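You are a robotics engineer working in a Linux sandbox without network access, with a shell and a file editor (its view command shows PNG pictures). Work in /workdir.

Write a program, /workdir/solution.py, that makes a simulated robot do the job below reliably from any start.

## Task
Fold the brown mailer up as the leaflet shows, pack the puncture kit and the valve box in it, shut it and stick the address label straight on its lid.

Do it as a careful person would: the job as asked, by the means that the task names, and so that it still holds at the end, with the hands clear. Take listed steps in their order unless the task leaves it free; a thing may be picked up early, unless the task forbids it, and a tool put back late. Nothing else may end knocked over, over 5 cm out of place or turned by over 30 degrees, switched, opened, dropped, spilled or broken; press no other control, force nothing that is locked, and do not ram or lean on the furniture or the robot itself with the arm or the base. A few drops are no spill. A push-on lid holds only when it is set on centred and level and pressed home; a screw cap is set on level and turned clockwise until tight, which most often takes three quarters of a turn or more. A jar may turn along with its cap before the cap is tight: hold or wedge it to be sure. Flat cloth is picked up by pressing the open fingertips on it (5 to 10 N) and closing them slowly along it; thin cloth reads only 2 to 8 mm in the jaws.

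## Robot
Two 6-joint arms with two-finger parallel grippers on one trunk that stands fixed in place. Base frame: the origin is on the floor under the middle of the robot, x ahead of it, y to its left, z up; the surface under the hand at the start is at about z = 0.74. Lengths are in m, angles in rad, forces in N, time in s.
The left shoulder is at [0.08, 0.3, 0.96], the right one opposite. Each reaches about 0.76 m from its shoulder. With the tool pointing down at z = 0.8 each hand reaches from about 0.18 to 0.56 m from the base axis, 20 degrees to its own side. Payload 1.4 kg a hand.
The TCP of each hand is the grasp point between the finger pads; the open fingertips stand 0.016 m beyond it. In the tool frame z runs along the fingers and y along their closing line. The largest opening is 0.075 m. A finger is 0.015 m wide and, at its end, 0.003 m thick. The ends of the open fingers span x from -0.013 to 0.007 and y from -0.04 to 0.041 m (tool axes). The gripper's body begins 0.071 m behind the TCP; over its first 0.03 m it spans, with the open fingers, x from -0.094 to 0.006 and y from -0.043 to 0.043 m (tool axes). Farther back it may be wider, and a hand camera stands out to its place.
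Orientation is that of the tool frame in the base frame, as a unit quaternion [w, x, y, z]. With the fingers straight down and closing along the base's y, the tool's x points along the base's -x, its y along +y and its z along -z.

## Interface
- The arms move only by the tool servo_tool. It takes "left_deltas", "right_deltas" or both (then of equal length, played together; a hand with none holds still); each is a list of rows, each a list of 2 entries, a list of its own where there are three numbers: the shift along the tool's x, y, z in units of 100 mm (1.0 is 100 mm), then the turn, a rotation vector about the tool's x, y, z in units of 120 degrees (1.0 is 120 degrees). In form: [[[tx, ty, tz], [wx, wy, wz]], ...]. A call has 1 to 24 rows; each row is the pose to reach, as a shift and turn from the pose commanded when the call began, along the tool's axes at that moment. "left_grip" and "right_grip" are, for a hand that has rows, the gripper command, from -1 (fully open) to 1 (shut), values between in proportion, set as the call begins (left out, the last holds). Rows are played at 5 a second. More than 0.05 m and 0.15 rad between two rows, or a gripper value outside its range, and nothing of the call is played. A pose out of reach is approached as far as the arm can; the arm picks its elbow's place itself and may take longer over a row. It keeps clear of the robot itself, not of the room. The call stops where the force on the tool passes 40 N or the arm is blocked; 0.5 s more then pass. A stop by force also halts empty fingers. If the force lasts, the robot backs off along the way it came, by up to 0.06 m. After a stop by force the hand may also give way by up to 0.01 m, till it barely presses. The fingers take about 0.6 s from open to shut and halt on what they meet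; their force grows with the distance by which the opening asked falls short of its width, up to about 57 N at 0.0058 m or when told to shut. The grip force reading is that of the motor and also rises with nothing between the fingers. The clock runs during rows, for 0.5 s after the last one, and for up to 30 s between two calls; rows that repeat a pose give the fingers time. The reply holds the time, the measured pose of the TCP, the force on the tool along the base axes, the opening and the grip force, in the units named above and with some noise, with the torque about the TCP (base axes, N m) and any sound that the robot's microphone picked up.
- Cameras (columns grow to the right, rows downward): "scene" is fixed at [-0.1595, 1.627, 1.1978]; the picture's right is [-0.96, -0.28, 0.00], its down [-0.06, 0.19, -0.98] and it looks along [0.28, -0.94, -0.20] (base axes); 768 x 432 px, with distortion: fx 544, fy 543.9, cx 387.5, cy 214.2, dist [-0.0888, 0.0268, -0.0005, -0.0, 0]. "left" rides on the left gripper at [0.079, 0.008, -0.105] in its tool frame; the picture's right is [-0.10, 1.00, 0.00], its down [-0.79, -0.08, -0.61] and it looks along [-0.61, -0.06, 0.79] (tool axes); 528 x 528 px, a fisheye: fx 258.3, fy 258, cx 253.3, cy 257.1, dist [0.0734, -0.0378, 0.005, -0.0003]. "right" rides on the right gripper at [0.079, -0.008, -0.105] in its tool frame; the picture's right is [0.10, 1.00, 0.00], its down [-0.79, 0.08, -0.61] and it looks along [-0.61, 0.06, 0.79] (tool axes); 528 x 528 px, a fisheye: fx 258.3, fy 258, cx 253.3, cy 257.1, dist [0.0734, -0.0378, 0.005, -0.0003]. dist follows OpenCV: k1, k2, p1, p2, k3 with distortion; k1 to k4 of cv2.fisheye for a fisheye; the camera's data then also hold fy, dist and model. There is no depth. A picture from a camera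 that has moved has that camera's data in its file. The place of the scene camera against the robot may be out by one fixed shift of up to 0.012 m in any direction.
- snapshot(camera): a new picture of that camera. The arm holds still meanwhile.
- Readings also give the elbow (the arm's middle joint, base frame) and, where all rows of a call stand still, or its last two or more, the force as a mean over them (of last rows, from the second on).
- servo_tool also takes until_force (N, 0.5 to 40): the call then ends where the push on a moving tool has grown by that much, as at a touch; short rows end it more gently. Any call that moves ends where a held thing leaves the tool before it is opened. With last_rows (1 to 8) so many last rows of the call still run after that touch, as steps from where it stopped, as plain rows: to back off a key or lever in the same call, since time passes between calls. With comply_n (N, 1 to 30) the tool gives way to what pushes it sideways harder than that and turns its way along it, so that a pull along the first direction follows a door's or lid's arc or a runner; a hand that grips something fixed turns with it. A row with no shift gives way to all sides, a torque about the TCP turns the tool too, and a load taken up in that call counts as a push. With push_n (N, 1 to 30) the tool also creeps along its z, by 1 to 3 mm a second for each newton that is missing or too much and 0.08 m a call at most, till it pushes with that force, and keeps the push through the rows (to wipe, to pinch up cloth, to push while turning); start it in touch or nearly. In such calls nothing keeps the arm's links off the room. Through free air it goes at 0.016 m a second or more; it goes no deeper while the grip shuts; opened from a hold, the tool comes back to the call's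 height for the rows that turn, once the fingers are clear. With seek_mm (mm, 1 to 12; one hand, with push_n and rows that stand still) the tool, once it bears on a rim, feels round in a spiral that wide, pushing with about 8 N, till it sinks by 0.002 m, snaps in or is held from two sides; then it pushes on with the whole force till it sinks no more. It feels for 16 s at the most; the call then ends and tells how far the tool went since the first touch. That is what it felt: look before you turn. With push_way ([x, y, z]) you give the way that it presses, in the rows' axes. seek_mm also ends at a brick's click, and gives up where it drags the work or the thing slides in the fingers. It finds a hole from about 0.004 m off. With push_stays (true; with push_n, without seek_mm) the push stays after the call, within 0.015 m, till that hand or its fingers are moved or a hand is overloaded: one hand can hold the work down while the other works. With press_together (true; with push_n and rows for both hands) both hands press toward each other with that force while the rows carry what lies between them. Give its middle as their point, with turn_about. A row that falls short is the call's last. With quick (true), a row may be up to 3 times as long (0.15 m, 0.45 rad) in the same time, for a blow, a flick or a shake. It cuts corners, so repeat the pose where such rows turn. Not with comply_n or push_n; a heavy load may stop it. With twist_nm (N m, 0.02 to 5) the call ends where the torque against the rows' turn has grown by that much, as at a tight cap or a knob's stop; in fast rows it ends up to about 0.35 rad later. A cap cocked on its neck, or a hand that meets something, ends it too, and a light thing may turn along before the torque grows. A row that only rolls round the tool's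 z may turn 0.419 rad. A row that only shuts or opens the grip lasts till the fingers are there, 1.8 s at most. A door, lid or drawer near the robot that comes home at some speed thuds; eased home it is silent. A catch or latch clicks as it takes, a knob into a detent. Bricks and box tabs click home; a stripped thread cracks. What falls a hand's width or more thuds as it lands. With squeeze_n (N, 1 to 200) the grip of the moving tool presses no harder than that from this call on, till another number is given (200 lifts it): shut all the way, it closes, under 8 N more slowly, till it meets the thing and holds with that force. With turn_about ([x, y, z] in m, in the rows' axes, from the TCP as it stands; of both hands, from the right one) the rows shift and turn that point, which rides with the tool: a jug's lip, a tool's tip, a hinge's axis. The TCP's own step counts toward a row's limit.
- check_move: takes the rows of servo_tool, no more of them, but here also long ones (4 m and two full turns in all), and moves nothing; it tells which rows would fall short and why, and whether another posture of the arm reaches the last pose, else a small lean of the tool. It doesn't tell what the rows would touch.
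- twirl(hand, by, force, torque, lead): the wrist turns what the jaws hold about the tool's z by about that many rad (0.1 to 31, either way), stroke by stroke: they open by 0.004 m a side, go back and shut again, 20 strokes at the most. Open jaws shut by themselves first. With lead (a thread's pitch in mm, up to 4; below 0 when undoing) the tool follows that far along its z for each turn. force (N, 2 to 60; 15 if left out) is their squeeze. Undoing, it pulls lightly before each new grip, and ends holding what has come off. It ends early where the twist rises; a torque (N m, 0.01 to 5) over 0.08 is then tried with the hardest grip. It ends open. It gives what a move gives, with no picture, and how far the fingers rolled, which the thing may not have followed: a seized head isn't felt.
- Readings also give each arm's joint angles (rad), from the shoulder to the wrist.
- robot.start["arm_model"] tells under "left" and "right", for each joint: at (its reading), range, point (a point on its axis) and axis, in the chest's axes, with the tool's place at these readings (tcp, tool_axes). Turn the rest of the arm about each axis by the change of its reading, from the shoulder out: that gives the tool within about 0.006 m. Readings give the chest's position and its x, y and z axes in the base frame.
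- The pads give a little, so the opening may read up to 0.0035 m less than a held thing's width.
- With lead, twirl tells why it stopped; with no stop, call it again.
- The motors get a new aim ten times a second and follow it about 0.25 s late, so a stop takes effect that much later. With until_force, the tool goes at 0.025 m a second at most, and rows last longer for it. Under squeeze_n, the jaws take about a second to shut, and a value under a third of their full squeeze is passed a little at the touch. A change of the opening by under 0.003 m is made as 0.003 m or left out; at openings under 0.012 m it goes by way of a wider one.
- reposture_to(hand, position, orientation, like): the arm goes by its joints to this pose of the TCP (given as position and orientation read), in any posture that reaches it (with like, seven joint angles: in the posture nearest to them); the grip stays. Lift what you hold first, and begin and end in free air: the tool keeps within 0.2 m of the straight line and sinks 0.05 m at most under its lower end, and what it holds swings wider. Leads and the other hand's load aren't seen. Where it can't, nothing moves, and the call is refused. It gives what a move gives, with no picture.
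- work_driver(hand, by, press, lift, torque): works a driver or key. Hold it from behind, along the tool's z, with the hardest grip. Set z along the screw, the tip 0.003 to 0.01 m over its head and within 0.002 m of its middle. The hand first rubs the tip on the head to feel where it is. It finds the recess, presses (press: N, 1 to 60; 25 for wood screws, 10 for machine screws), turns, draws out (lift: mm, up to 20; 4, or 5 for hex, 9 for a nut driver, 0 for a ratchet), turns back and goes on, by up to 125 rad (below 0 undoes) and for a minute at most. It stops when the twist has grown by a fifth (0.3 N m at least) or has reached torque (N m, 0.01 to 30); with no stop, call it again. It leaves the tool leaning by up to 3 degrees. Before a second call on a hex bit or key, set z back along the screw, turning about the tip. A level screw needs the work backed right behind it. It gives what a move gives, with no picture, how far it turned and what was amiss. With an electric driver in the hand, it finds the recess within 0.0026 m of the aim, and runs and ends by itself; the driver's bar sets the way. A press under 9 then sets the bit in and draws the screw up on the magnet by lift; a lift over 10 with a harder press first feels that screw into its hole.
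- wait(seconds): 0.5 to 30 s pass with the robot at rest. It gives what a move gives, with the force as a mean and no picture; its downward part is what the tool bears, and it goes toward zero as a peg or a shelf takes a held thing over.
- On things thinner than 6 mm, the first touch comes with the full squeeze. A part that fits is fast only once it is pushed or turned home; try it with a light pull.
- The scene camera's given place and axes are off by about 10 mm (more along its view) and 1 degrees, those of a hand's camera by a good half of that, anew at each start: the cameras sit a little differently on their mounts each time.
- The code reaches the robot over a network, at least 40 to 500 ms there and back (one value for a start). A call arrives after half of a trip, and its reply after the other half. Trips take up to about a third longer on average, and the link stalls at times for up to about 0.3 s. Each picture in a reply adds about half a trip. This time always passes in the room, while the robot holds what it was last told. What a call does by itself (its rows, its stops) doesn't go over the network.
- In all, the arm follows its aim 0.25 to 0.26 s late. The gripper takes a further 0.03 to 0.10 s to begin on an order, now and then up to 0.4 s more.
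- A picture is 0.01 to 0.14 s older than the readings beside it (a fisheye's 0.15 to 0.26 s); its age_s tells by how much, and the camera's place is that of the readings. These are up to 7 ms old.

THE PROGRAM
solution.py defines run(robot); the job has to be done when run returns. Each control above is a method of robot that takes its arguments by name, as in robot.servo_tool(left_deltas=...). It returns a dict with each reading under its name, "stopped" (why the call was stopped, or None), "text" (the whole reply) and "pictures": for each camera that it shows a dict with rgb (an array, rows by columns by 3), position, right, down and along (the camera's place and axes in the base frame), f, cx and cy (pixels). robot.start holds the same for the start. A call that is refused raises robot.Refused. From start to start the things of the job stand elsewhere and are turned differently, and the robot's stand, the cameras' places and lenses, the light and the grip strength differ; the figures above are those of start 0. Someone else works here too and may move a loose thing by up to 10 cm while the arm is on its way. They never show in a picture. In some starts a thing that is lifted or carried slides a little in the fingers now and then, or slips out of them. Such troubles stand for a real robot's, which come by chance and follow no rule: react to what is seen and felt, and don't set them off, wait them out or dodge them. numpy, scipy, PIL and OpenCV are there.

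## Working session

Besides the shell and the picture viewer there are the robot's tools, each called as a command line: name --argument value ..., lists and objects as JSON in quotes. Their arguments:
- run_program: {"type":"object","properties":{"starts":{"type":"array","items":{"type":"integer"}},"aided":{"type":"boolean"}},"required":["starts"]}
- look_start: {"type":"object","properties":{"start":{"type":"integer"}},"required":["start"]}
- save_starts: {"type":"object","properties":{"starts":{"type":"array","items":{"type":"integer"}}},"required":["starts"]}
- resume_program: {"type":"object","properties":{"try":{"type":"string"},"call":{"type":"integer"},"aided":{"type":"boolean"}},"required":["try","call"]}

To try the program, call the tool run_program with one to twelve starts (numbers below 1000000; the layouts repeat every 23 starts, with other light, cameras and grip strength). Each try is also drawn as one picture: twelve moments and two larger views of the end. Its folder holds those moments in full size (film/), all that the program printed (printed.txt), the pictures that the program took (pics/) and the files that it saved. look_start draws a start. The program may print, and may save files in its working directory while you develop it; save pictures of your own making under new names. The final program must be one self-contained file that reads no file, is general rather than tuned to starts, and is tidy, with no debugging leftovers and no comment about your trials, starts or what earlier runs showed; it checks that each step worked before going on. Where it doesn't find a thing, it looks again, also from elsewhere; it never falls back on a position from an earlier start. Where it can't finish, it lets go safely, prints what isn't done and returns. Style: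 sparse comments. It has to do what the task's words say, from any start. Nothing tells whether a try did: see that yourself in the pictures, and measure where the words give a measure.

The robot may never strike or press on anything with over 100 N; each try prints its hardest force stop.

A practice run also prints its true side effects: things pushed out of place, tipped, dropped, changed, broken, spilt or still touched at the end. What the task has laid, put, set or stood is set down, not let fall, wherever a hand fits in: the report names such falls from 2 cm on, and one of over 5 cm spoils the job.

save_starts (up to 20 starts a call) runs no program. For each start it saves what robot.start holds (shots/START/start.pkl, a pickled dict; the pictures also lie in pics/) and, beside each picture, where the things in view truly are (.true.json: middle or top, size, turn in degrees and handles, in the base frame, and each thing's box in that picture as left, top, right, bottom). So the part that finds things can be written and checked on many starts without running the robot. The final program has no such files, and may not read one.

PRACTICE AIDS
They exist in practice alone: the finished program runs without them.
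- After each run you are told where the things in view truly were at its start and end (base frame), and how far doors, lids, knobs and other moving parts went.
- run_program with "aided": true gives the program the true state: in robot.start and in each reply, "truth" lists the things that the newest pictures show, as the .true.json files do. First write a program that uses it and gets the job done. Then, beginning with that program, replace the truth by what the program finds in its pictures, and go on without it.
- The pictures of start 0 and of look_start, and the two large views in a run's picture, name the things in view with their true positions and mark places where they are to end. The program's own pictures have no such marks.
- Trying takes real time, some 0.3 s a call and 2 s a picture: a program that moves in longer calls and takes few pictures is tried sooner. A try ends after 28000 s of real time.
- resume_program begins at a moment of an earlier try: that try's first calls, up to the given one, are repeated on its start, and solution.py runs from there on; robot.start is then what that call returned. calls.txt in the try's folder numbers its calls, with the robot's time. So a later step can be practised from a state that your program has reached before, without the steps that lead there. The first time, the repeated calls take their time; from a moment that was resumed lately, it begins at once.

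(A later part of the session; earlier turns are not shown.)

```bash
cd /workdir/dev; cat p7_job.py; cat lg.sh; cat x_common.py e19.py
```

```text
# ---------------------------------------------------------------- the job

# Hand poses (x, y, z, heading, pitch) from which the table is seen, as for the left hand.
TOURS = (((0.27, 0.34, 0.97, 0, 0), (0.33, 0.33, 1.03, 0, 15), (0.42, 0.2, 1.04, -20, 35), (0.36, 0.05, 1.0, -35, 20)),
         ((0.28, 0.46, 0.94, 30, 0), (0.43, 0.42, 0.96, 10, 15), (0.45, 0.12, 0.96, -30, 25), (0.3, 0.14, 0.95, -40, 0)))


class Hands:
    """Moves and looks in the mailer's frame."""

    def __init__(self, robot):
        self.body = Body(robot)
        self.eyes = Eyes(self.body)
        self.room = Room(self.body, self.eyes)

    @property
    def state(self):
        return self.eyes.x[:STATE].copy()

    def look(self, arm, reaches=(12, 8, 5, 3, 3)):
        """Refine the belief by a picture, which is to show the mailer where it is believed."""
        view, before = self.room.set_off(self.eyes.view(arm)), self.state
        share = self.eyes.fit([view], reaches)
        report(self, share, [view])  # DEV
        if share < MATCH:
            belief = self.eyes.x.copy(), self.eyes.P.copy()
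            self.eyes.search([view], before)
            share = self.eyes.fit([view], reaches[-3:])
            report(self, share, [view])  # DEV
            if share < MATCH + 0.15 or view.expected.sum() < 40:
                self.eyes.adopt(*belief)
            elif travel(before[:3], self.state[:3]) > 0.02:
                raise Moved("mailer")
        return view

    def follow(self, arm, keys, speed, grip=None, other=None, **options):
        """Take a hand through the keys; the other hand may be given one for meanwhile."""
        turn, tracks = rz(self.state[2]), {arm: keys, self.room.other(arm): [other] * len(keys)} if other else {arm: keys}
        paths = {hand: [(*placed(key, self.state), key.push @ turn.T) for key in track] for hand, track in tracks.items()}
        self.body.play(paths, speed, {arm: 1 - 2 * keys[0].gap / WIDE if grip is None else grip}, **options)

    def bear(self, arm, keys, speed=0.05, most=20):
        """Follow the keys against a resistance, pushing harder or softer than they say as it turns out to need."""
        extra = 0
        for key in keys:
            force = np.clip(norm(key.push[0]) + extra, 0.01, most)
            self.follow(arm, [key._replace(push=key.push * force / norm(key.push[0]))], speed)
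            extra = force + np.clip(0.8 * arm.shortfall(unit(arm.push[0])), -3, 3) - norm(key.push[0])
            log("    bear %.1f" % force)  # DEV

    def squeeze(self, arm, force):
        self.body.play({arm: [(*arm.aim, arm.push)]}, grips={arm: 1}, rest=8, squeeze_n=force)

    def unclasp(self, arm, gap):
        arm.cargo = None
        self.body.play({arm: [(*arm.aim, arm.push)]}, grips={arm: 1 - 2 * gap * MM / WIDE}, rest=3, squeeze_n=200)

    def dwell(self, seconds):
        self.body.take(self.body.robot.wait(seconds=seconds))

    def approach(self, arm, key):
        """Bring the hand to a key in free air, and set it right by a look from there."""
        self.room.go(arm, *placed(key, self.state), key.gap)
        self.body.settle(arm)
        view = self.look(arm)
        self.follow(arm, [key], 0.03)
        self.body.settle(arm)
        return view

    def park(self, arm):
        if norm(arm.aim[0] - self.room.home(arm)[0]) > 0.02:
            self.room.go(arm, *self.room.home(arm))
        if arm.adrift:
            self.body.resync(arm)

    def leave(self, arm, by=20 * MM * UP):
        tip, R = arm.aim
        self.body.play({arm: [(tip, R), (tip + by, R)]}, 0.05)
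        self.eyes.moved(2 * MM, 1)

    def tour(self, looks):
        views = []
        for arm in self.body.arms:
            self.park(self.room.other(arm))
            for x, y, z, heading, pitch in looks:
                pose = vec(x, y * arm.side, z), tool(heading * arm.side, pitch)
                if self.room.clearance(arm, inverse(arm.side, *pose), WIDE) > 0.03:
                    self.room.go(arm, *pose, WIDE, 0.2)
                    views.append(self.eyes.view(arm))
        return views

    def seek(self, name, find, views=()):
        """Find a thing in the views, or else in new ones."""
        found = find(views) if views else None
        for looks in TOURS[bool(views):]:
            if found is None:
                found = find(self.tour(looks))
        if found is None:
            raise GiveUp(f"the {name} is nowhere to be seen")
        return found

    def lookout(self, arm, known):
        """The hand's pose from which a picture would add most to what is known, and what would then be known."""
        shape, view = self.eyes.shape, copy(self.eyes.lens[arm])
        middles = np.array([contour.mean(0) for contour in shape.contours])
        doubt = np.diag(self.eyes.P)[2:STATE - 1] + 1e-4
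        target = (middles.mean(0) + doubt @ middles / doubt.sum()) / 2
        R = np.vstack([TILTS] * 3)
        tips = target - np.repeat((0.24, 0.3, 0.36), len(TILTS))[:, None] * R[..., 2] - R @ arm.mount[0]
        q = inverse(arm.side, tips, R)
        some = np.flatnonzero(leeway(q) > 0.1)
        options = [(-np.inf, self.room.home(arm), known)]
        for k in self.room.chance.permutation(some[self.room.clearance(arm, q[some], arm.gap) > 0.05])[:60]:
            view.p, view.R = tips[k] + R[k] @ arm.mount[0], R[k] @ arm.mount[1]
            then = known + self.eyes.telling(self.room.set_off(view, hide=False))
            worth = np.linalg.slogdet(np.eye(STATE) + self.eyes.P[:STATE, :STATE] @ then)[1]
            options.append((worth - 0.4 * np.abs(q[k] - arm.q).max(), (tips[k], R[k]), then))
        return max(options, key=lambda option: option[0])[1:]

    def inspect(self, before):
        """Look the mailer over with both hands' cameras, from more places if need be; before is its state at the last time."""
        views, known = [], 0
        for attempt in range(3):
            for arm in sorted(self.body.arms, key=lambda arm: -norm(arm.aim[0] - self.room.home(arm)[0])):
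                pose, known = self.lookout(arm, known)
                self.room.go(arm, *pose, speed=0.18)
                views.append(self.room.set_off(self.eyes.view(arm)))
            share = self.eyes.recognise(views, before, wide=attempt > 0)
            sync(self, before, share)  # DEV
            if share > 0.7 - 0.07 * attempt and sum(view.expected.sum() for view in views) > 50:
                self.eyes.former = None
                return views
        raise GiveUp("the mailer doesn't look as it should")


class Job(Hands):
    def __init__(self, robot):
        super().__init__(robot)
        self.label, self.packed = None, {}
        self.tries, self.done, self.angles = Counter(), set(), {}
        self.goal, self.shifts = None, 0

    def find_mailer(self, views):
        for pose in blank_poses(views):
            self.eyes.moved(0.02, 5, pose)
            share = self.eyes.fit(views, (30, 22, 16, 10, 6, 4, 3))
            report(self, share)  # DEV
            if share > MATCH:
                return pose

    def survey(self):
        views = self.tour(TOURS[0])
        self.seek("mailer", self.find_mailer, views)
        self.room.table, leaflet = find_table(views, self.eyes.shape)
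        if leaflet:
            self.room.blocks["leaflet"] = leaflet
        self.locate("label", views)
        for name in BOXES:
            self.locate(name, views)

    def locate(self, name, views=()):
        if name == "label":
            self.label = label = self.seek(name, partial(find_label, table=self.room.table), views)
            self.room.blocks["feeder"] = Block(*label.centre[:2] + 0.016 * rz(label.yaw)[:2, 1], label.yaw, (0.125, 0.148, 0.08))
        else:
            self.room.blocks[name] = self.seek(name, partial(find_box, name=name, table=self.room.table), views)

    def calibrate(self):
        """Look at the flat blank from close by, with the hands turned this way and that."""
        for arm in self.body.arms[::-1]:
            self.park(self.room.other(arm))
            side, middle = vec(1, arm.side, 1), self.eyes.shape.at("base", 0, 40)
            for offset, turn in (((0.05, 0.08, 0.1), (-70, 15, 0)), ((0, 0.05, 0.09), (20, 20, -20)), ((0, 0.02, 0.05), (-40, 20, 0))):
                R = tool(*turn * vec(arm.side, 1, arm.side))
                tips = np.linspace(middle + side * offset, side * (0.4, 0.2, TABLE + offset[2]), 20)
                q = inverse(arm.side, tips, np.array([R] * 20))
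                fine = (leeway(q) > 0.1) & (self.room.clearance(arm, q, 0.0) > 0.02)
                if fine.any():
                    self.room.go(arm, tips[fine.argmax()], R, 0.0)
                    self.look(arm, (20, 14, 8, 5, 3, 3))

    def put_aside(self, name, floor, way):
        """Set a box down where it is farthest out of the way, and easy to take up later."""
        block, others = self.room.blocks[name], self.room.without(name).blocks.values()
        spots = []
        for x, y in product(np.arange(0.28, 0.58, 0.025), np.arange(0.3, 0.54, 0.025)):
            spot = Block(x, y, np.arctan2(y - 0.3, x), 2 * block.half)
            outline = spot.outline()
            ease = min(floor.distance(way, outline).min() - 0.02, self.room.on_table(outline).min() - 0.01,
                       *[other.distance(outline).min() - 0.02 for other in others])
            cost = 0.03 * max(0.48 - y, 0) + 0.06 * max(abs(x - 0.42) - 0.06, 0) + 0.5 * max(0.015 - ease, 0)
            if ease > 0:
                spots.append(Move.spot(self.state, *spot.pose, cost))
        spots.sort(key=lambda spot: spot[2])
        plan = Move(self.state, name, block, spots[:16], Move.LIFT, (-15, 0, 15, 30)).best(self.room, self.state) if spots else None
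        log("PLAN aside", name, len(spots), plan and (plan.score * 1e3, plan.way and plan.way[1:]))  # DEV
        if not plan or plan.score < 0:
            return False
        plan.step.perform(self, *plan[2:])
        return True

    def shift(self, way):
        """Take the mailer as far along the way as one grip allows."""
        kind = Carry if self.eyes.angle("front") > 60 > self.eyes.angle("lid") else Slide
        options = []
        for share in (1, 0.7, 0.5, 0.35, 0.2):
            options.append(kind(self.room, self.state, way[:max(int(share * len(way)), 2)]))
            if options[-1].score > 0.014:
                break
        best = max(options, key=lambda option: option.score + 0.01 * travel(way[0], option.poses[-1]))
        log("PLAN", kind.__name__, "%.1f" % (best.score * 1e3), way[0] * (1e3, 1e3, deg(1)), best.poses[-1] * (1e3, 1e3, deg(1)), len(best.poses), len(way))  # DEV
        if best.score > 0:
            best.do(self)
        return best.score > 0

    def make_room(self, steps):
        """Shift the mailer, or a box that is in its way, if that gives the steps room that they lack."""
        self.shifts += 1
        if self.shifts > 8 or lack_of_room(steps, self.room, self.state, 4 * MM) <= (0 if self.goal is None else 3 * MM):
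            return False
        floor = Floor(self.room.without(*BOXES), self.state)
        self.goal = floor.place_for(steps) if self.goal is None else self.goal
        way = floor.way_to(self.goal) if travel(floor.start, self.goal) > 0.008 else floor.start[None]
        room = {name: floor.distance(way, self.room.blocks[name].outline()).min() for name in BOXES if name not in self.packed}
        nearest = min(room, key=room.get, default=None)
        if nearest and (room[nearest] < 0.02 and len(way) > 1 or room[nearest] < 0.07 and
                        lack_of_room(steps, self.room, way[-1]) > max(lack_of_room(steps, floor.room, way[-1]), 0) + 3 * MM):
            return self.put_aside(nearest, floor, way)
        return len(way) > 1 and self.shift(way)

    def perform(self, step):
        plan, self.goal, self.shifts = step.best(self.room, self.state), None, 0
        step = plan.step
        self.tries[type(step), step.name] += 1
        log("PLAN", type(step).__name__, step.name, "%.1f" % (plan.score * 1e3), plan.arm and plan.arm.name, describe(plan))  # DEV
        if self.tries[type(step), step.name] > 5 or plan.score < -5 * MM:
            raise GiveUp(f"the step '{type(step).__name__.lower()} {step.name}' doesn't come off")
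        clicks = self.body.clicks
        try:
            step.perform(self, *plan[2:])
        except Snag:
            for name in step.after:
                self.eyes.loosen(name, 30)
            raise
        finally:
            if self.body.clicks > clicks and isinstance(step, (Roll, Seat)):
                self.eyes.fix("front", "back", *[name + step.name[-2:] for name in ("outer", "top", "inner", "front_ear", "back_ear")])
        self.done.add((type(step), step.name))
        self.angles[type(step), step.name] = step.angle

    def overbend(self, kind, name, angle, rest, most):
        """How far to bend a crease so that it springs back to rest: further, if the last time left it a little short."""
        short = rest - self.eyes.angle(name)
        return min(self.angles.get((kind, name), angle) + ((kind, name) in self.done and 0 < short < 25) * min(short / 0.6, 12), most)

    def rolled(self, end):
        outer, top, inner = (self.eyes.angle(name + end) for name in ("outer", "top", "inner"))
        return outer > 78 and outer + top + inner > 250

    def fold_walls(self):
        state, angle, bend = self.state, self.eyes.angle, self.overbend
        if angle("back") < 24 or angle("front") < 7:
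            prised = bent(state, front=max(10, angle("front")))
            tilted = bent(prised, back=max(35, angle("back")))
            return ([Prise(state, bend(Prise, "front", 28, 11, 45))] * int(angle("front") < 7)
                    + [Tilt(prised, bend(Tilt, "back", 82, 34, 90))] * int(angle("back") < 24)
                    + [Front(tilted, 140), Back(bent(tilted, front=82), 160)])
        if angle("front") < 70 and max(angle("front_ear_l"), angle("front_ear_r")) < 30:
            return [Front(state, bend(Front, "front", 140, 80, 155))]
        if angle("back") < 89 - 3 * self.tries[Back, "back"] and max(angle("back_ear_l"), angle("back_ear_r")) < 30:
            return [Back(state, bend(Back, "back", 160, 92, 168))]
        for name in ("front_ear_l", "front_ear_r", "back_ear_l", "back_ear_r"):
            if angle(name) < 75:
                return [Ear(state, name, bend(Ear, name, 150, 88, 160))]

    def roll_sides(self):
        state = self.state
        for end, other in (("_r", "_l"), ("_l", "_r")):
            if not self.rolled(end):
                stood = self.tries[Pinch, "back_ear_l"] + self.tries[Pinch, "back_ear_r"]
                if self.eyes.angle("back") < 84 - 2 * stood and not self.rolled(other):
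                    return [Either(*[Pinch([state], "back_ear" + e, [(s * 110, 82), (s * 118, 82)], wall="back") for s, e in ((1, "_r"), (-1, "_l"))])]
                return [Roll(state, end)]
            if (Seat, "top" + end) not in self.done:
                return [Seat(state, end)]
            if "top" + end not in self.eyes.fixed and self.tries[Roll, "inner" + end] < 4:
                return [Roll(state, end)]

    def pack_boxes(self):
        for name in BOXES:
            if name not in self.packed:
                x = [place - np.sign(place) * 58 for place in self.packed.values()] + [29]
                return [Pack(self.state, name, self.room.blocks[name], np.clip(x[0], -36, 36))]

    def shut_lid(self):
        state, angle = self.state, self.eyes.angle
        if angle("lid") < 30:
            for name in ("wing_r", "wing_l"):
                if angle(name) < 91 - 2 * self.tries[Wing, name]:
                    return [Wing(state, name, self.overbend(Wing, name, 158, 95, 164))]
            if angle("tuck") < 35:
                return [Crease(state, 92)]
        if angle("lid") < 72:
            return [Either(Shut(state, 1), Shut(state, -1)), Label(bent(state, lid=90, tuck=90), self.label)]
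        if (Dab, "lid") not in self.done or angle("lid") < 86 - self.tries[Dab, "lid"]:
            return [Dab(state, "lid", [(0, -45)], 10, 70)]

    def stick_label(self):
        if (Label, "label") not in self.done:
            return [Label(self.state, self.label)]
        if (Dab, "label") not in self.done:
            return [Dab(self.state, "label", [(Label.ACROSS, y) for y in (48, 29, 10, -10, -29, -48)], 8, 44)]

    def next_steps(self):
        """The leaflet's next step by how the mailer lies now, followed by others that are to have room in the same place."""
        if self.eyes.angle("rock") > 8:
            return [Flatten(self.state)]
        sides_up = self.rolled("_r") or self.rolled("_l")
        return (not sides_up and self.fold_walls()) or self.roll_sides() or self.pack_boxes() or self.shut_lid() or self.stick_label()

    def take_stock(self, before):
        """See how the mailer and the boxes lie."""
        for name in NAMES[1:]:
            hidden = name in ("tuck", "wing_r", "wing_l") and self.eyes.angle("lid") > 80
            self.eyes.loosen(name, 0.5 if hidden else 6 if self.eyes.angle(name) > 5 else 2)
        views = self.inspect(before)
        for name in BOXES:
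            if name not in self.packed:
                seen = find_box(views, name, self.room.table)
                if name not in self.room.blocks or seen and norm(seen.centre - self.room.blocks[name].centre) > 0.02:
                    self.locate(name, views)
                x, y, _ = rz(-self.state[2]) @ (self.room.blocks[name].centre - self.eyes.shape.t[0]) / MM
                if self.rolled("_r") and self.rolled("_l") and abs(x) < 55 and abs(y) < 40:
                    self.packed[name] = x
                    del self.room.blocks[name]

    def let_go(self):
        """Open the hands where they are, and draw them back."""
        for arm in sorted(self.body.arms, key=lambda arm: not arm.adrift):
            if norm(arm.aim[0] - self.room.home(arm)[0]) > 0.02:
                self.unclasp(arm, arm.gap / MM + 14 if arm.grip > 0.9 and arm.gap > MM or arm.cargo is not None else arm.gap / MM)
                if self.room.clearance(arm, inverse(arm.side, *arm.aim), arm.gap) < 0.01:
                    self.leave(arm, -0.035 * arm.aim[1][:, 2])
        for arm in self.body.arms:
            self.park(arm)

    def advance(self):
        """Take one step on; False when none is left."""
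        before = self.state
        try:
            steps = self.next_steps()
            if not steps:
                return False
            if not self.make_room(steps):
                self.perform(steps[0])
            self.room.whim = 0
        except Snag as snag:
            self.room.whim += 4 * MM * (not isinstance(snag, Moved))
            print("trying again:", type(snag).__name__.lower(), snag)
            log("SNAG", type(snag).__name__, snag)  # DEV
            self.let_go()
            if isinstance(snag, Missing):
                self.room.blocks.pop(str(snag), None)
                self.locate(str(snag))
        self.take_stock(before)
        return True
#!/bin/bash
# lg.sh [from-pattern] [max lines]
d=$(ls -d /workdir/runs/* | sort | tail -1); [ -n "$3" ] && d=$(ls -d /workdir/runs/$3*)
awk -v p="${1:-.}" '$0 ~ p {f=1} f' $d/log.txt | grep -v "^ *route\| snap [a-z]* $" | cut -c1-190 | sed 's/  */ /g' | head -${2:-80}


RESUME = None
def tilt(R): return "b", np.round(-R[:, 2], 2).tolist(), "cam", np.round(R[:, 0], 2).tolist()
def describe(plan):
    def d(w):
        if w is None: return ""
        if isinstance(w, Key): return f"{np.round(w.tip.reshape(-1, 3)[0] * 1e3)} {hpl(w.R.reshape(-1, 3, 3)[0])}"
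        if isinstance(w, tuple) and len(w) == 4 and isinstance(w[0], tuple): return str(w[1:])
        if isinstance(w, tuple) and len(w) == 2 and isinstance(w[0], Key): return " ".join("%d/%d/%d" % hpl(R) for R in w[0].R[::2])
        if isinstance(w, np.ndarray): return str(hpl(w))
        if hasattr(w, "__dict__"): return str([v for k, v in vars(w).items() if np.isscalar(v)])
        return str([d(v) if hasattr(v, "__dict__") else v for v in w])
    return d(plan.way) + " seat " + d(plan.seat)
def hpl(R):
    h, l, p = Rotation.from_matrix(R @ DOWN.T).as_euler("ZXY", degrees=True); return round(h), round(-p), round(l)
def errors(job):
    x = job.eyes.x; t = true_pose() if "brown mailer" in TRUTH else x[:3]
    bad = {k: (round(job.eyes.angle(k)), round(TRUTH[k]["now"])) for k in NAMES[1:] if k in FRESH and abs(job.eyes.angle(k) - TRUTH[k]["now"]) > 2.5}
    return "off", (x[:2] - t[:2]) * 1e3, "%.1f" % deg(wrap(x[2] - t[2])), bad
def report(job, share, views=()):
    log("  fit %.2f" % share, [int(v.expected.sum()) for v in views], *errors(job))
def sync(job, before, share):
    if TRUTH: peek()
    log("  SEEN %.2f" % share, job.state[:3] * (1e3, 1e3, deg(1)), {k: round(job.eyes.angle(k)) for k, i in list(INDEX.items())[1:] if abs(job.eyes.angle(k) - deg(before[2 + i])) > 2}, *errors(job), "clicks", job.body.clicks)
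    true = bent(job.state, **{k: TRUTH[k]["now"] for k in NAMES[1:] if k in TRUTH})
    pickle.dump(dict(sync=true, seen=job.state, before=before, truth=dict(TRUTH)), open("s_%04d.pkl" % CALLS[0], "wb"))
def record(eyes, view, picture):
    if not CALLS[0]: return
    d = {k: v for k, v in vars(view).items() if k not in ("rgb", "arm", "clear", "backdrop")}
    pickle.dump(dict(view=d, side=view.arm.side, mount=view.arm.mount, png=cv2.imencode(".png", np.asarray(picture["rgb"]))[1], clear=np.packbits(view.clear),
                     x=eyes.x, P=eyes.P, truth=dict(TRUTH), fresh=list(FRESH), why=sys._getframe(2).f_code.co_name), open("v_%04d.pkl" % CALLS[0], "wb"))
def peek(camera="scene"):
    B.hear(B.robot.snapshot(camera=camera))
def mark(name):
    J.body.robot = None
    for v in E.lens.values(): v.rgb = None
    import sys, types
    m = sys.modules.setdefault(Job.__module__, types.ModuleType(Job.__module__))
    for k, v in list(globals().items()):
        if isinstance(v, type) and not hasattr(m, k): setattr(m, k, v)
    pickle.dump((CALLS[0], J, dict(TRUTH), dict(LASTT)), open(name + ".pkl", "wb"))
    J.body.robot = SPY
    log("MARK", name, CALLS[0])
def run(robot):
    global B, E, J, SPY
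    SPY = Spy(robot)
    if RESUME:
        import base64, io
        class U(pickle.Unpickler):
            def find_class(s, m, n): return globals()[n] if n in globals() and not m.startswith("numpy") else super().find_class(m, n)
        CALLS[0], J, t, l = U(io.BytesIO(base64.b64decode(RESUME))).load()
        TRUTH.update(t); LASTT.update(l); J.body.robot = SPY
    else:
        J = Job(SPY)
    B, E = J.body, J.eyes
    try: main()
    finally: pickle.dump(REC, open('rec.pkl', 'wb'))
def main():
    if not RESUME: J.survey(); J.calibrate(); mark("cal"); J.n = 0
    if not hasattr(E, "fixed"):
        E.fixed = set()
        for end in getattr(J, "clicked", ()): E.fix("front", "back", *[name + end for name in ("outer", "top", "inner", "front_ear", "back_ear")])
    try:
        for _ in range(STOP):
            J.n = getattr(J, "n", 0) + 1
            if J.n > 70 or not J.advance(): break
            mark("m%d" % J.n)
        J.let_go(); print("done", J.n)
    except Exception as e:
        import traceback; log(traceback.format_exc()); print("FAILED", repr(e))


RESUME = None
```

```bash
cd /workdir/dev; cat p1_arm.py; cat p0_dev.py
```

```text
"""Fold the mailer, pack it, shut it and label it."""
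import re
from collections import Counter, namedtuple
from copy import copy
from functools import cached_property, partial
from heapq import heappop, heappush
from itertools import product

import cv2
import numpy as np
from scipy.ndimage import map_coordinates
from scipy.optimize import minimize
from scipy.sparse import coo_matrix
from scipy.sparse.csgraph import dijkstra
from scipy.spatial.transform import Rotation

MM = 1e-3
TABLE = 0.74
HANDS = ("left", "right")
UP = np.array([0.0, 0.0, 1.0])
DOWN = np.diag([-1.0, 1.0, -1.0])
SLACK = np.zeros((2, 3))


class Snag(Exception):
    """A move didn't go as planned."""


class Moved(Snag):
    """A thing is no longer where the plan had it."""


class Missing(Snag):
    """A thing has to be looked for."""


class GiveUp(Exception):
    """The job can't be finished."""


def vec(*a):
    return np.array(a, float)


def norm(v):
    return np.linalg.norm(v, axis=-1)


def unit(v):
    return v / np.maximum(norm(v), 1e-12)[..., None]


def about(k, angle):
    """Rotation matrices about axis k, for one angle or an array of them."""
    i, j = (k + 1) % 3, (k + 2) % 3
    R = np.zeros(np.shape(angle) + (3, 3))
    R[..., k, k] = 1
    R[..., i, i] = R[..., j, j] = np.cos(angle)
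    R[..., j, i] = np.sin(angle)
    R[..., i, j] = -R[..., j, i]
    return R


rx, ry, rz = (partial(about, k) for k in range(3))


def apply(R, v):
    return (R @ v[..., None])[..., 0]


def rot(w):
    return cv2.Rodrigues(np.asarray(w, float))[0]


def rotvec(R):
    return Rotation.from_matrix(R).as_rotvec()


rad, deg = np.radians, np.degrees


def polar(angle):
    return vec(np.cos(rad(angle)), np.sin(rad(angle)))


def wrench(force, at=(0, 0, 0)):
    """A force, and its torque about the point from which at is measured."""
    return np.array([force, np.cross(at, force)], float)


def tool(heading=0.0, pitch=0.0, lean=0.0):
    """Fingers down, the gripper's bulge toward heading; pitch swings the fingertips that way, lean to its left."""
    return rz(rad(heading)) @ rx(rad(lean)) @ ry(-rad(pitch)) @ DOWN


# ---------------------------------------------------------------- arms

UPPER, FORE, BEND, WRIST = 0.264, 0.25224, 0.24017, 0.0739
TIP = vec(0, 0, 0.016)
HAND = vec(0.044, 0, 0.1666) + TIP
LOW = vec(-2.58, -1.535, 0.035, -1.535, 0.035, -2.059)
HIGH = vec(3.02, 2.059, 3.054, 1.535, 3.106, 2.059)
STIFFNESS = vec(80, 80, 80, 14, 20, 10)
# The give beyond the motors, which the readings don't show.
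FLEX = vec(1.3, 1.3, 2, 13, 15, 10) * 1e-3
FRICTION = vec(4.2, 12, 10, 6.5, 5.5, 6) * 1e-3
# Per arm: joint offsets, sag, backlash, camera shift, camera turn.
CAL_MEAN = np.r_[np.zeros(6), FLEX, 3e-3, 1e-3, 1e-3, 3e-3, 2e-3, 7e-3, np.zeros(6)]
CAL_SD = np.r_[[0.03] * 6, 1e-5, 1e-3, 2e-3, 8e-3, 0.01, 6e-3, [2e-3] * 5, 3e-3, [3.5e-3] * 3, [7e-3] * 3]


def foot(side):
    return vec(0.06, 0.3 * side, 0.96)


def chain(side, q):
    """A point on each joint's axis, the axes, and the tool's orientation; side is 1 (left) or -1 (right)."""
    Z = rz(-side * q[..., 0])
    shoulder = foot(side) + 0.02 * Z[..., 0]
    elbow = shoulder + UPPER * (Z @ ry(q[..., 1]))[..., 2]
    knuckle = elbow + FORE * (Z @ ry(q[..., 1] + q[..., 2] - BEND))[..., 2]
    A = Z @ ry(q[..., 1] + q[..., 2] + q[..., 3])
    wrist = knuckle + WRIST * A[..., 2]
    R = A @ rx(-side * (q[..., 4] - np.pi / 2)) @ rz(-side * q[..., 5])
    points = np.stack([shoulder - 0.02 * Z[..., 0], shoulder, elbow, knuckle, wrist, wrist], -2)
    return points, np.stack([-side * Z[..., 2], Z[..., 1], Z[..., 1], Z[..., 1], -side * A[..., 0], -side * R[..., 2]], -2), R


def forward(side, q):
    """Fingertip pose for joint angles q."""
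    points, _, R = chain(side, q)
    return points[..., 5, :] + R @ HAND, R


def inverse(side, tip, R):
    """Joint angles for a fingertip pose; the elbow is left straight where it is out of reach."""
    w = tip - R @ HAND - foot(side)
    heading = np.arctan2(w[..., 1], w[..., 0])
    B = rz(-heading) @ R
    c = np.arctan2(B[..., 0, 2], B[..., 2, 2]) % (2 * np.pi)
    C = ry(-c) @ B
    r, z = norm(w[..., :2]) - 0.02 - WRIST * np.sin(c), w[..., 2] - WRIST * np.cos(c)
    e = np.arccos(np.clip((r * r + z * z - UPPER ** 2 - FORE ** 2) / (2 * UPPER * FORE), -1, 1))
    a = np.arctan2(r, z) - np.arctan2(FORE * np.sin(e), UPPER + FORE * np.cos(e))
    return np.stack([-side * heading, a, e + BEND, c - a - e - BEND,
                     np.pi / 2 - side * np.arctan2(-C[..., 1, 2], C[..., 2, 2]),
                     -side * np.arctan2(-C[..., 0, 1], C[..., 0, 0])], -1)


def leeway(q):
    """How far the joints are from their stops and the elbow from straight, in rad."""
    return np.minimum(np.minimum(q - LOW, HIGH - q).min(-1), (q[..., 2] - BEND) / 4 - 0.02)


def joint_axes(side, q):
    return chain(side, q)[:2]


def jacobian(side, q, point):
    points, axes = joint_axes(side, q)
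    return np.cross(axes, point - points).T


def joint_loads(side, q, push):
    points, axes, R = chain(side, q)
    lever = (points[..., 5, :] + R @ HAND)[..., None, :] - points
    return (axes * (np.cross(lever, push[..., :1, :]) + push[..., 1:, :])).sum(-1)


def gravity_torque(side, q):
    points, axes = joint_axes(side, q)
    tip, R = forward(side, q)
    centres = [(points[k] + points[k + 1]) / 2 for k in (1, 2, 3)] + [points[4], tip + R @ vec(-0.044, 0, -0.126)]
    torque = np.zeros(6)
    for k, (mass, centre) in enumerate(zip((1.47, 0.98, 0.47, 0.4, 0.8), centres)):
        torque[:k + 2] += 9.81 * mass * np.cross(axes, centre - points)[:k + 2, 2]
    return torque


class Arm:
    def __init__(self, name, start):
        self.name, self.side = name, 1 if name == "left" else -1
        self.cal = CAL_MEAN.copy()
        self.way = np.zeros(6)
        self.bias = np.zeros(6)
        self.lead = np.zeros(6)
        self.push, self.load = SLACK, np.zeros(6)
        self.grip, self.adrift, self.cargo = -1.0, False, None
        model, picture = start["arm_model"][name], start["pictures"][name]
        R = Rotation.from_matrix(np.array(model["tool_axes"]).T).as_matrix()
        tip = np.array(model["tcp"]) + vec(0, 0, 0.96) + R @ TIP
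        self.command = tip, R
        self.q = inverse(self.side, tip, R)
        self.aim = self.command
        view = View(picture)
        self.mount = R.T @ (view.p - tip), R.T @ view.R
        self.read(start)

    def read(self, reply):
        q = np.array(reply[self.name + "_joint angles"])[[0, 1, 3, 4, 5, 6]]
        tip, R = forward(self.side, q)
        tcp = tip - R @ TIP
        J = jacobian(self.side, q, tcp)
        q = q + J.T @ np.linalg.solve(J @ J.T + 0.02 * np.eye(3), np.array(reply[self.name + "_position"]) - tcp)
        step = q - self.q
        self.way = np.clip(self.way + np.where(np.abs(step) > 0.0015, step / 0.005, 0), -1, 1)
        self.q = q
        self.gap, self.squeeze = reply[self.name + "_finger_gap"], reply[self.name + "_grasp_force"]
        self.force = np.array(reply[self.name + "_force"])  # DEV

    def slack(self, q, way, cal=None):
        """True joint angles less those read."""
        cal = self.cal if cal is None else cal
        return cal[:6] - cal[6:12] * gravity_torque(self.side, q) - cal[12:18] * way

    @property
    def pose(self):
        return forward(self.side, self.q + self.slack(self.q, self.way) - FLEX * self.load)

    @property
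    def tip(self):
        return self.pose[0]

    def reaches(self, tip, R, margin=0.1):
        return leeway(inverse(self.side, tip, R)) > margin

    def joints_for(self, tip, R):
        q = inverse(self.side, tip, R)
        if leeway(q) < -0.019:
            raise Snag(f"the {self.name} hand can't reach {np.round(tip, 3)}")
        return q - self.slack(q, 0)

    def commands(self, poses, pushes):
        """Commanded poses that make the soft, sticky joints follow the given true poses."""
        wanted = [self.joints_for(*self.aim)] + [self.joints_for(*pose) for pose in poses]
        out = []
        for k, (pose, push) in enumerate(zip(poses, pushes), 1):
            self.lead = np.clip(self.lead + (wanted[k] - wanted[k - 1]) / 0.001, -1, 1)
            self.load = joint_loads(self.side, wanted[k], push)
            q = wanted[k] + self.lead * (0.9 * FRICTION + self.cal[12:18]) + self.bias + self.load * (1 / STIFFNESS + FLEX)
            out.append(np.clip(q, LOW + 0.004, HIGH - 0.004))
        self.aim, self.push = poses[-1], pushes[-1]
        return [forward(self.side, q) for q in out]

    def rows(self, commands):
        tip0, R0 = self.command
        tcp0 = tip0 - R0 @ TIP
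        return [[list(R0.T @ (tip - R @ TIP - tcp0) / 0.1), list(rotvec(R0.T @ R) / rad(120))] for tip, R in commands]

    def relax(self):
        """Aim at where the hand is."""
        self.push, self.load, self.lead = SLACK, np.zeros(6), np.zeros(6)
        self.aim = self.pose

    def lose_command(self):
        """After a call that was cut short, the command lies about where the arm is."""
        self.command, self.adrift = forward(self.side, self.q), True

    def shortfall(self, way):
        """The further force along way that would bring the fingertip to its aim."""
        give = ((jacobian(self.side, self.q, self.aim[0]).T @ way) ** 2 / STIFFNESS).sum()
        return (self.aim[0] - self.tip) @ way / give

    def miss(self):
        """Joint angles still to go to the aim."""
        return self.joints_for(*self.aim) + self.cal[12:18] * self.way - self.q


def resample(tracks, speed, rest=1):
    """Equal-length tracks of (tip, R, push) waypoints, cut into rows that ease in and out."""
    spans = np.full(len(tracks[0]) - 1, 1e-3)
    for track in tracks:
        for k, (a, b) in enumerate(zip(track, track[1:])):
            spans[k] = max(spans[k], norm(b[0] - a[0]) / (speed / 5), norm(rotvec(a[1].T @ b[1])) / min(speed + 0.03, 0.11),
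                           norm(b[2] - a[2]) @ vec(0.4, 5))
    marks = np.r_[0, np.cumsum(spans)]
    ramp = min(speed / 0.03, marks[-1] ** 0.5)
    count = int(np.ceil(marks[-1] + ramp))
    pace = np.minimum(1, np.minimum(np.arange(count) + 1, count - np.arange(count)) / (ramp + 1))
    along = np.r_[np.cumsum(pace) / pace.sum() * marks[-1], [marks[-1]] * rest]
    out = []
    for track in tracks:
        rows = []
        for s in along:
            k = min(np.searchsorted(marks, s, side="right") - 1, len(spans) - 1)
            t, a, b = (s - marks[k]) / spans[k], track[k], track[k + 1]
            rows.append((a[0] + t * (b[0] - a[0]), a[1] @ rot(t * rotvec(a[1].T @ b[1])), a[2] + t * (b[2] - a[2])))
        out.append(rows)
    return out


class Body:
    """Both arms, moved in true fingertip poses."""

    def __init__(self, robot):
        self.robot = robot
        self.left, self.right = self.arms = [Arm(name, robot.start) for name in HANDS]
        self.reply, self.clicks = robot.start, 0

    def take(self, reply):
        for arm in self.arms:
            arm.read(reply)
        self.reply = self.hear(reply)

    def hear(self, reply):
        self.clicks += reply.get("text", "").count("click")
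        return reply

    def play(self, paths, speed=0.12, grips=None, rest=1, **options):
        """paths: arm -> waypoints (tip, R[, push]); a push is the wrench that the fingertip is to exert."""
        arms = list(paths)
        tracks = [[(*arm.aim, arm.push)] + [(w[0], w[1], w[2] if len(w) > 2 else SLACK) for w in paths[arm]]
                  for arm in arms]
        commands = {arm: arm.commands([r[:2] for r in rows], [r[2] for r in rows])
                    for arm, rows in zip(arms, resample(tracks, speed, rest))}
        for arm, grip in (grips or {}).items():
            arm.grip = float(np.clip(grip, -1, 1))
        return self.send(commands, **options)

    def send(self, commands, again=3, strict=True, **options):
        count = len(next(iter(commands.values())))
        for part in np.array_split(np.arange(count), -(-count // 24)):
            call = dict(options)
            for arm, poses in commands.items():
                call[arm.name + "_deltas"] = arm.rows([poses[k] for k in part])
                call[arm.name + "_grip"] = arm.grip
                arm.command = poses[part[-1]]
            self.take(self.robot.servo_tool(**call))
            trace(self, list(commands))  # DEV
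            stopped = self.reply["stopped"]
            row = re.search(r"row (\d+).*left the tool", stopped or "")
            if row and again and all(arm.cargo is None for arm in self.arms):
                return self.send(self.rejoin(commands, part[min(int(row[1]), len(part)) - 1]), again - 1, strict, **options)
            if stopped:
                for arm in self.arms:
                    arm.lose_command()
                    arm.relax()
                raise Snag(stopped)
            short = re.findall(r"short by ([\d.]+) m and ([\d.]+) rad", self.reply["text"])
            if strict and any(float(shift) > 0.015 or float(turn) > 0.12 for shift, turn in short):
                self.send(self.bridge({arm: forward(arm.side, arm.q) for arm in commands}), strict=False)
                for arm in commands:
                    arm.relax()
                raise Snag("out of reach")

    def bridge(self, goals):
        """Rows that lead each arm's command to its goal."""
        tracks = resample([[(*arm.command, SLACK), (*goal, SLACK)] for arm, goal in goals.items()], 0.06, 0)
        return {arm: [row[:2] for row in rows] for arm, rows in zip(goals, tracks)}

    def rejoin(self, commands, row):
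        """A stop has reset both arms' commands: the rows that lead back to them and go on from the given one."""
        rest = {arm: commands[arm][row:] if arm in commands else [arm.command] for arm in self.arms}
        for arm in self.arms:
            arm.lose_command()
        back, count = self.bridge({arm: rows[0] for arm, rows in rest.items()}), max(map(len, rest.values()))
        return {arm: back[arm] + (rest[arm] * count)[:count] for arm in self.arms}

    def resync(self, arm):
        """In free air: make the robot's commanded pose the one that is reckoned with here."""
        tip, R = arm.command = forward(arm.side, arm.q)
        self.take(self.robot.reposture_to(hand=arm.name, position=list(tip - R @ TIP), like=self.reply[arm.name + "_joint angles"],
                                          orientation=list(np.roll(Rotation.from_matrix(R).as_quat(), 1))))
        arm.aim, arm.bias, arm.adrift = arm.pose, np.zeros(6), False

    def move(self, arm, tip, R=None, push=(0, 0, 0), grip=None, **options):
        R = arm.aim[1] if R is None else R
        return self.play({arm: [(tip, R, wrench(push))]}, grips=None if grip is None else {arm: grip}, **options)

    def shift(self, arm, by, **options):
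        return self.move(arm, arm.aim[0] + by, **options)

    def settle(self, *arms, within=2.5 * MM, tries=2):
        """In free air: nudge each joint on through its friction till the fingertip is at its aim."""
        for _ in range(tries):
            commands = {}
            for arm in arms:
                if norm(arm.tip - arm.aim[0]) < within:
                    continue
                miss = arm.miss()
                moving = np.abs(miss) > 0.0012
                onward = moving & (np.sign(miss) == np.sign(arm.lead))
                arm.bias = np.clip(arm.bias + np.where(onward, 0.8, 0.4 * moving) * miss, -0.012, 0.012)
                arm.lead = np.where(moving, np.sign(miss), arm.lead)
                commands[arm] = arm.commands([arm.aim], [arm.push]) * 2
            if not commands:
                break
            self.send(commands)

    def rebase(self, arm, cal):
        """A new calibration; the aim is renamed so that the arm stays put."""
        q = arm.joints_for(*arm.aim)
        arm.cal = cal
        arm.aim = forward(arm.side, q + arm.slack(q, 0))


# DEV-ONLY helpers
import pickle, time, sys
FRESH = []
np.set_printoptions(precision=1, suppress=True, linewidth=220)
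LOG = open("log.txt", "w")
REC = []
TRUTH = {}
CALLS = [0]
def log(*a): print(*a, file=LOG, flush=True)
def trace(body, arms):
    r = body.reply
    sh = E.shape if "E" in globals() else None
    for arm in arms:
        p, R = arm.pose
        RM = rz(E.x[2])
        log(CALLS[0], arm.name[0], RM.T @ (p - [E.x[0], E.x[1], TABLE]) * 1e3, "e", RM.T @ (p - arm.aim[0]) * 1e3, "F", np.round(RM.T @ arm.force), "g %.1f/%.0f" % (arm.gap * 1e3, r[arm.name + "_grasp_force"]), ("w" + str(deg(RM.T @ rotvec(R @ arm.aim[1].T)))) if norm(rotvec(R @ arm.aim[1].T)) > 0.025 else "", angles(r) if arm is arms[-1] else "")
        REC.append((CALLS[0], arm.name, inverse(arm.side, *arm.command), arm.q.copy(), arm.way.copy(), arm.lead.copy(), arm.push.copy(), arm.force.copy()))
    extra = [l for l in r["text"].split("\n") if not l.startswith(("time_s", "left_", "right_", "chest", "left joints", "stops so far", "right joints", "head pan"))]
    if extra or r["stopped"]: log("   !!", r["stopped"], extra)
TNAME = {"front wall": "front", "back wall": "back", "lid": "lid", "tuck flap": "tuck"}
for s_, e_ in (("right", "_r"), ("left", "_l")):
    for a_, b_ in (("front ear", "front_ear"), ("back ear", "back_ear"), ("outer wall", "outer"), ("wall top", "top"), ("inner wall", "inner"), ("lid wing", "wing")): TNAME[s_ + " " + a_] = b_ + e_
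LASTT = {}
def angles(r):
    out = []
    for t in r.get("truth") or []:
        if t["name"][13:] in TNAME:
            k, v = TNAME[t["name"][13:]], round(t["now"])
            fine = k[:3] in ("top", "inn") and LASTT.get("top" + k[-2:], 0) > 60 and v > 60
            if fine: v = t["now"]
            if abs(LASTT.get(k, 0) - v) >= (0.25 if fine else 1): out.append(f"{k}={v}"); LASTT[k] = v
        elif t["name"] in ("brown mailer", "puncture kit", "valve box", "address label"):
            v = (round(t["centre"][0] * 1e3), round(t["centre"][1] * 1e3), round(t["centre"][2] * 1e3), round(t["yaw"]), t["tilt"])
            if LASTT.get(t["name"]) != v: out.append(f"{t['name'].split()[-1]}={v}"); LASTT[t["name"]] = v
    return " ".join(out)
class Spy:
    def __init__(s, robot):
        s.robot = robot; s.start = robot.start; s.Refused = robot.Refused; s.note(robot.start)
    def note(s, r):
        FRESH.clear()
        for t in r.get("truth") or []:
            k = TNAME.get(t["name"][13:], t["name"]) if t["name"].startswith("brown") else t["name"]; TRUTH[k] = t; FRESH.append(k)
    def __getattr__(s, name):
        def call(**kw):
            r = getattr(s.robot, name)(**kw); CALLS[0] += 1; s.note(r)
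            if name == "snapshot":
                log(CALLS[0], "snap", kw["camera"], angles(r))
            return r
        return call
def true_pose():
    t = TRUTH["brown mailer"]; return vec(t["centre"][0], t["centre"][1], rad(t["yaw"]))
```

```bash
cd /workdir/dev; ./lg.sh "PLAN Shut" 70 072
```

```text
PLAN Shut lid 11.3 right [-1, 44, 30] seat [48. 68. 43.] (0, 40, -45)
771 r [ 319.7 -155.5 229.6] e [ 1.9 2.1 -0.4] F [0. 1. 1.] g 40.3/0 
772 l [-223.3 21.9 228.6] e [-271.3 -56. 185.6] F [-0. 0. -2.] g 0.0/40 w[ 52.8 40.8 -22.4] 
773 l [-266.2 68.9 210.8] e [-314.2 -8.9 167.8] F [-1. -3. -2.] g 0.0/39 w[10.4 45.9 41.2] 
774 l [46.8 78.5 44.4] e [-1.2 0.7 1.4] F [-1. -4. 0.] g 0.0/39 
 fit 0.99 [75] off [-2.3 1.8] 0.6 {'top_r': (90, 93), 'inner_r': (90, 87), 'top_l': (90, 82), 'inner_l': (90, 98)}
776 l [47.7 78.2 45.5] e [-0.3 0.3 2.5] F [-0. 2. 0.] g 0.0/39 
777 l [48.2 78. 44.4] e [0.2 0.2 1.4] F [-4. -6. 1.] g 0.0/39 
778 l [48. 66.3 40.3] e [ 0. -1.5 -2.7] F [ 1. 2. -0.] g 0.0/39 mailer=(342, 4, 741, -77, 0) kit=(347, -24, 751, -167, 0) box=(336, 35, 751, 12, 0)
779 r [ 39.7 71.7 213.1] e [0.9 2.3 0. ] F [ 1. -3. -1.] g 48.2/0 box=(335, 35, 751, 12, 0)
 fit 0.96 [253] off [-1.1 2.6] 0.9 {'top_r': (90, 93), 'inner_r': (90, 87), 'top_l': (90, 82), 'inner_l': (90, 98)}
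781 r [ 40. 72.3 207.3] e [ 1.2 3. -5.8] F [-0. 1. -0.] g 48.2/0 
782 r [ 40. 69.8 213.7] e [1.2 0.4 0.6] F [-1. 3. 1.] g 48.2/0 
783 r [ 39. 60.8 203.8] e [0.2 0.6 1.3] F [-1. 4. 1.] g 48.2/0 
784 r [ 37.7 31.1 185. ] e [-1.1 4.2 3.4] F [-1. 4. 3.] g 48.2/0 
784 l [49. 66.3 43.7] e [ 1. -1.5 0.7] F [-1. -2. -0.] g 0.0/40 kit=(346, -24, 751, -167, 0) back=91 tuck=64 lid=11
785 r [ 37.2 7.7 161.5] e [-1.6 3. 4. ] F [-1. 2. 4.] g 48.4/0 
785 l [49.1 66.2 43.7] e [ 1.1 -1.6 0.7] F [-1. -1. 1.] g 0.0/39 tuck=82 lid=22
786 r [ 37.4 -2.1 138.6] e [-1.4 1. 3.3] F [0. 1. 4.] g 48.4/2 
786 l [49.4 66.5 43.3] e [ 1.4 -1.4 0.3] F [1. 1. 1.] g 0.0/40 tuck=104 lid=31
787 r [ 38.6 -1. 117.7] e [-0.2 6.2 -1.1] F [0. 0. 4.] g 48.4/1 
787 l [49.2 66. 43. ] e [ 1.2 -1.9 -0. ] F [-1. -2. 0.] g 0.0/39 mailer=(341, 4, 741, -77, 0) tuck=125 lid=30
788 r [ 37.6 6.4 112.5] e [-1.2 22.2 5.9] F [-0. 2. 2.] g 47.7/1 w[ 4.7 0.5 -0. ] 
788 l [49.6 62.2 42.1] e [ 1.6 -5.6 -0.9] F [0. 2. 0.] g 0.0/39 mailer=(337, 3, 741, -78, 0) kit=(342, -25, 751, -168, 0) box=(332, 34, 751, 11, 0) tuck=121 lid=20
789 r [ 39.8 1.8 102.3] e [ 1. 25. 10.4] F [-1. 3. -0.] g 47.7/0 w[ 5.3 0.6 -0.5] 
789 l [47.4 50.1 41.5] e [ -0.6 -17.7 -1.5] F [-3. -4. 1.] g 0.0/39 w[-2.5 2. -1.3] mailer=(326, 1, 741, -80, 0) kit=(329, -28, 751, -170, 0) box=(322, 32, 751, 9, 0) lid=17 tuck=67
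790 r [39.1 -0.4 97.6] e [ 0.3 26.7 18.1] F [-0. 2. -0.] g 47.9/0 w[ 6.1 0.7 -1.3] 
790 l [47.8 50.1 41.9] e [ -0.2 -17.7 -1.1] F [-2. -1. 2.] g 0.0/40 w[-2.5 2. -1.2] mailer=(325, 1, 741, -80, 0) kit=(329, -27, 751, -170, 0) box=(321, 32, 751, 9, 0) lid=22 tuck=71
SNAG Snag the lid sticks
791 l [47.7 49.8 41.6] e [ -0.3 -18. -1.4] F [-1. -0. 0.] g 0.0/39 w[-2.6 2. -1.3] 
792 l [26. 86.5 63.4] e [ 0.5 -0.3 1.5] F [-3. -4. 0.] g 0.0/39 box=(321, 33, 751, 9, 0) wing_r=89
793 r [39.1 -0.6 97.4] e [ 0.3 26.5 18. ] F [-0. 2. 0.] g 47.7/1 w[ 6.2 0.7 -1.3] mailer=(325, 1, 742, -80, 0)
794 l [-340.1 11.1 232. ] e [0.5 0.1 2. ] F [1. 2. 2.] g 0.0/40 mailer=(325, 2, 741, -80, 0) kit=(328, -27, 751, -170, 0)
795 r [199.6 -37.4 131. ] e [-120. 114.4 -99. ] F [-0. -1. -1.] g 47.5/0 w[23.8 1.1 61.5] mailer=(308, -29, 741, -83, 0) kit=(311, -56, 751, -174, 0) box=(306, 3, 751, 5, 0) wing_r=79 tu
796 r [ 318.8 -150.9 231.5] e [-0.8 0.9 1.5] F [-1. 0. -2.] g 47.5/0 
797 l [-151.6 38.9 221. ] e [-214. 109. 37.6] F [-3. -1. -1.] g 0.0/39 w[-7. -9.4 45.8] 
798 l [ 61.4 -73.5 182.7] e [-1. -3.4 -0.7] F [-5. 0. -0.] g 0.0/39 
800 r [ 319.3 -150.6 232. ] e [-0.3 1.2 2. ] F [-1. -0. -1.] g 47.5/0 
 amiss set() 0.6907216494845361
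 SEEN 0.69 [301.5 -26.1 -82.5] {'lid': 11, 'tuck': 70, 'wing_r': 100, 'wing_l': 105} off [-6.5 2.9] 0.5 {'tuck': (70, 67), 'top_r': (90, 93), 'inner_r': (90, 87), 'wing_r': (100, 79), 'top
803 l [-37.3 74.6 208.1] e [ 8.2 -29.1 20.2] F [1. 1. 1.] g 0.0/39 w[ 36.5 21.2 -45.5] 
804 l [-45.7 103.7 187.8] e [-0.2 -0. -0.1] F [-1. -2. -2.] g 0.0/40 
806 r [ 10.8 -35.7 271.5] e [ 1.4 -0.5 1.6] F [-0. 1. 0.] g 47.5/0 
 amiss set() 0.96
 SEEN 0.96 [304.8 -25.3 277.1] {'lid': 13, 'tuck': 67, 'wing_r': 78} off [-3.2 3.7] 0.1 {'top_r': (90, 93), 'inner_r': (90, 87), 'top_l': (90, 82), 'inner_l': (90, 98)} clicks 4
MARK m31 808
 try [360. 25. -90.] lack 11.1
 try [315. -20. -90.] lack 11.7
 try [315. 40. -82.5] lack 11.5
 try [375. -20. -97.5] lack 8.7
 try [ 345. 40. -105.] lack 9.0
 try [375. 10. -75.] lack 8.4
 try [360. 85. -90.] lack 8.9
 try [285. 25. -97.5] lack 9.2
 try [420. -5. -90.] lack 7.9
 try [345. -50. -82.5] lack 8.7
 try [360. 40. -67.5] lack 8.7
 try [ 345. -5. -112.5] lack 10.3
 try [405. 55. -97.5] lack 9.4
 try [285. 85. -90.] lack 9.4
 try [285. -5. -75.] lack 9.5
 try [300. -65. -97.5] lack 9.4
 try [330. -5. -60.] lack 8.8
 try [ 360. 25. -127.5] lack 4.4
 try [435. 40. -82.5] lack 8.6
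 try [390. -65. -90.] lack 8.6
 try [330. 85. -75.] lack 9.0
 try [ 315. 70. -112.5] lack 6.6
 try [ 270. -20. -105.] lack 8.7
 try [330. 115. -97.5] lack 6.5
```

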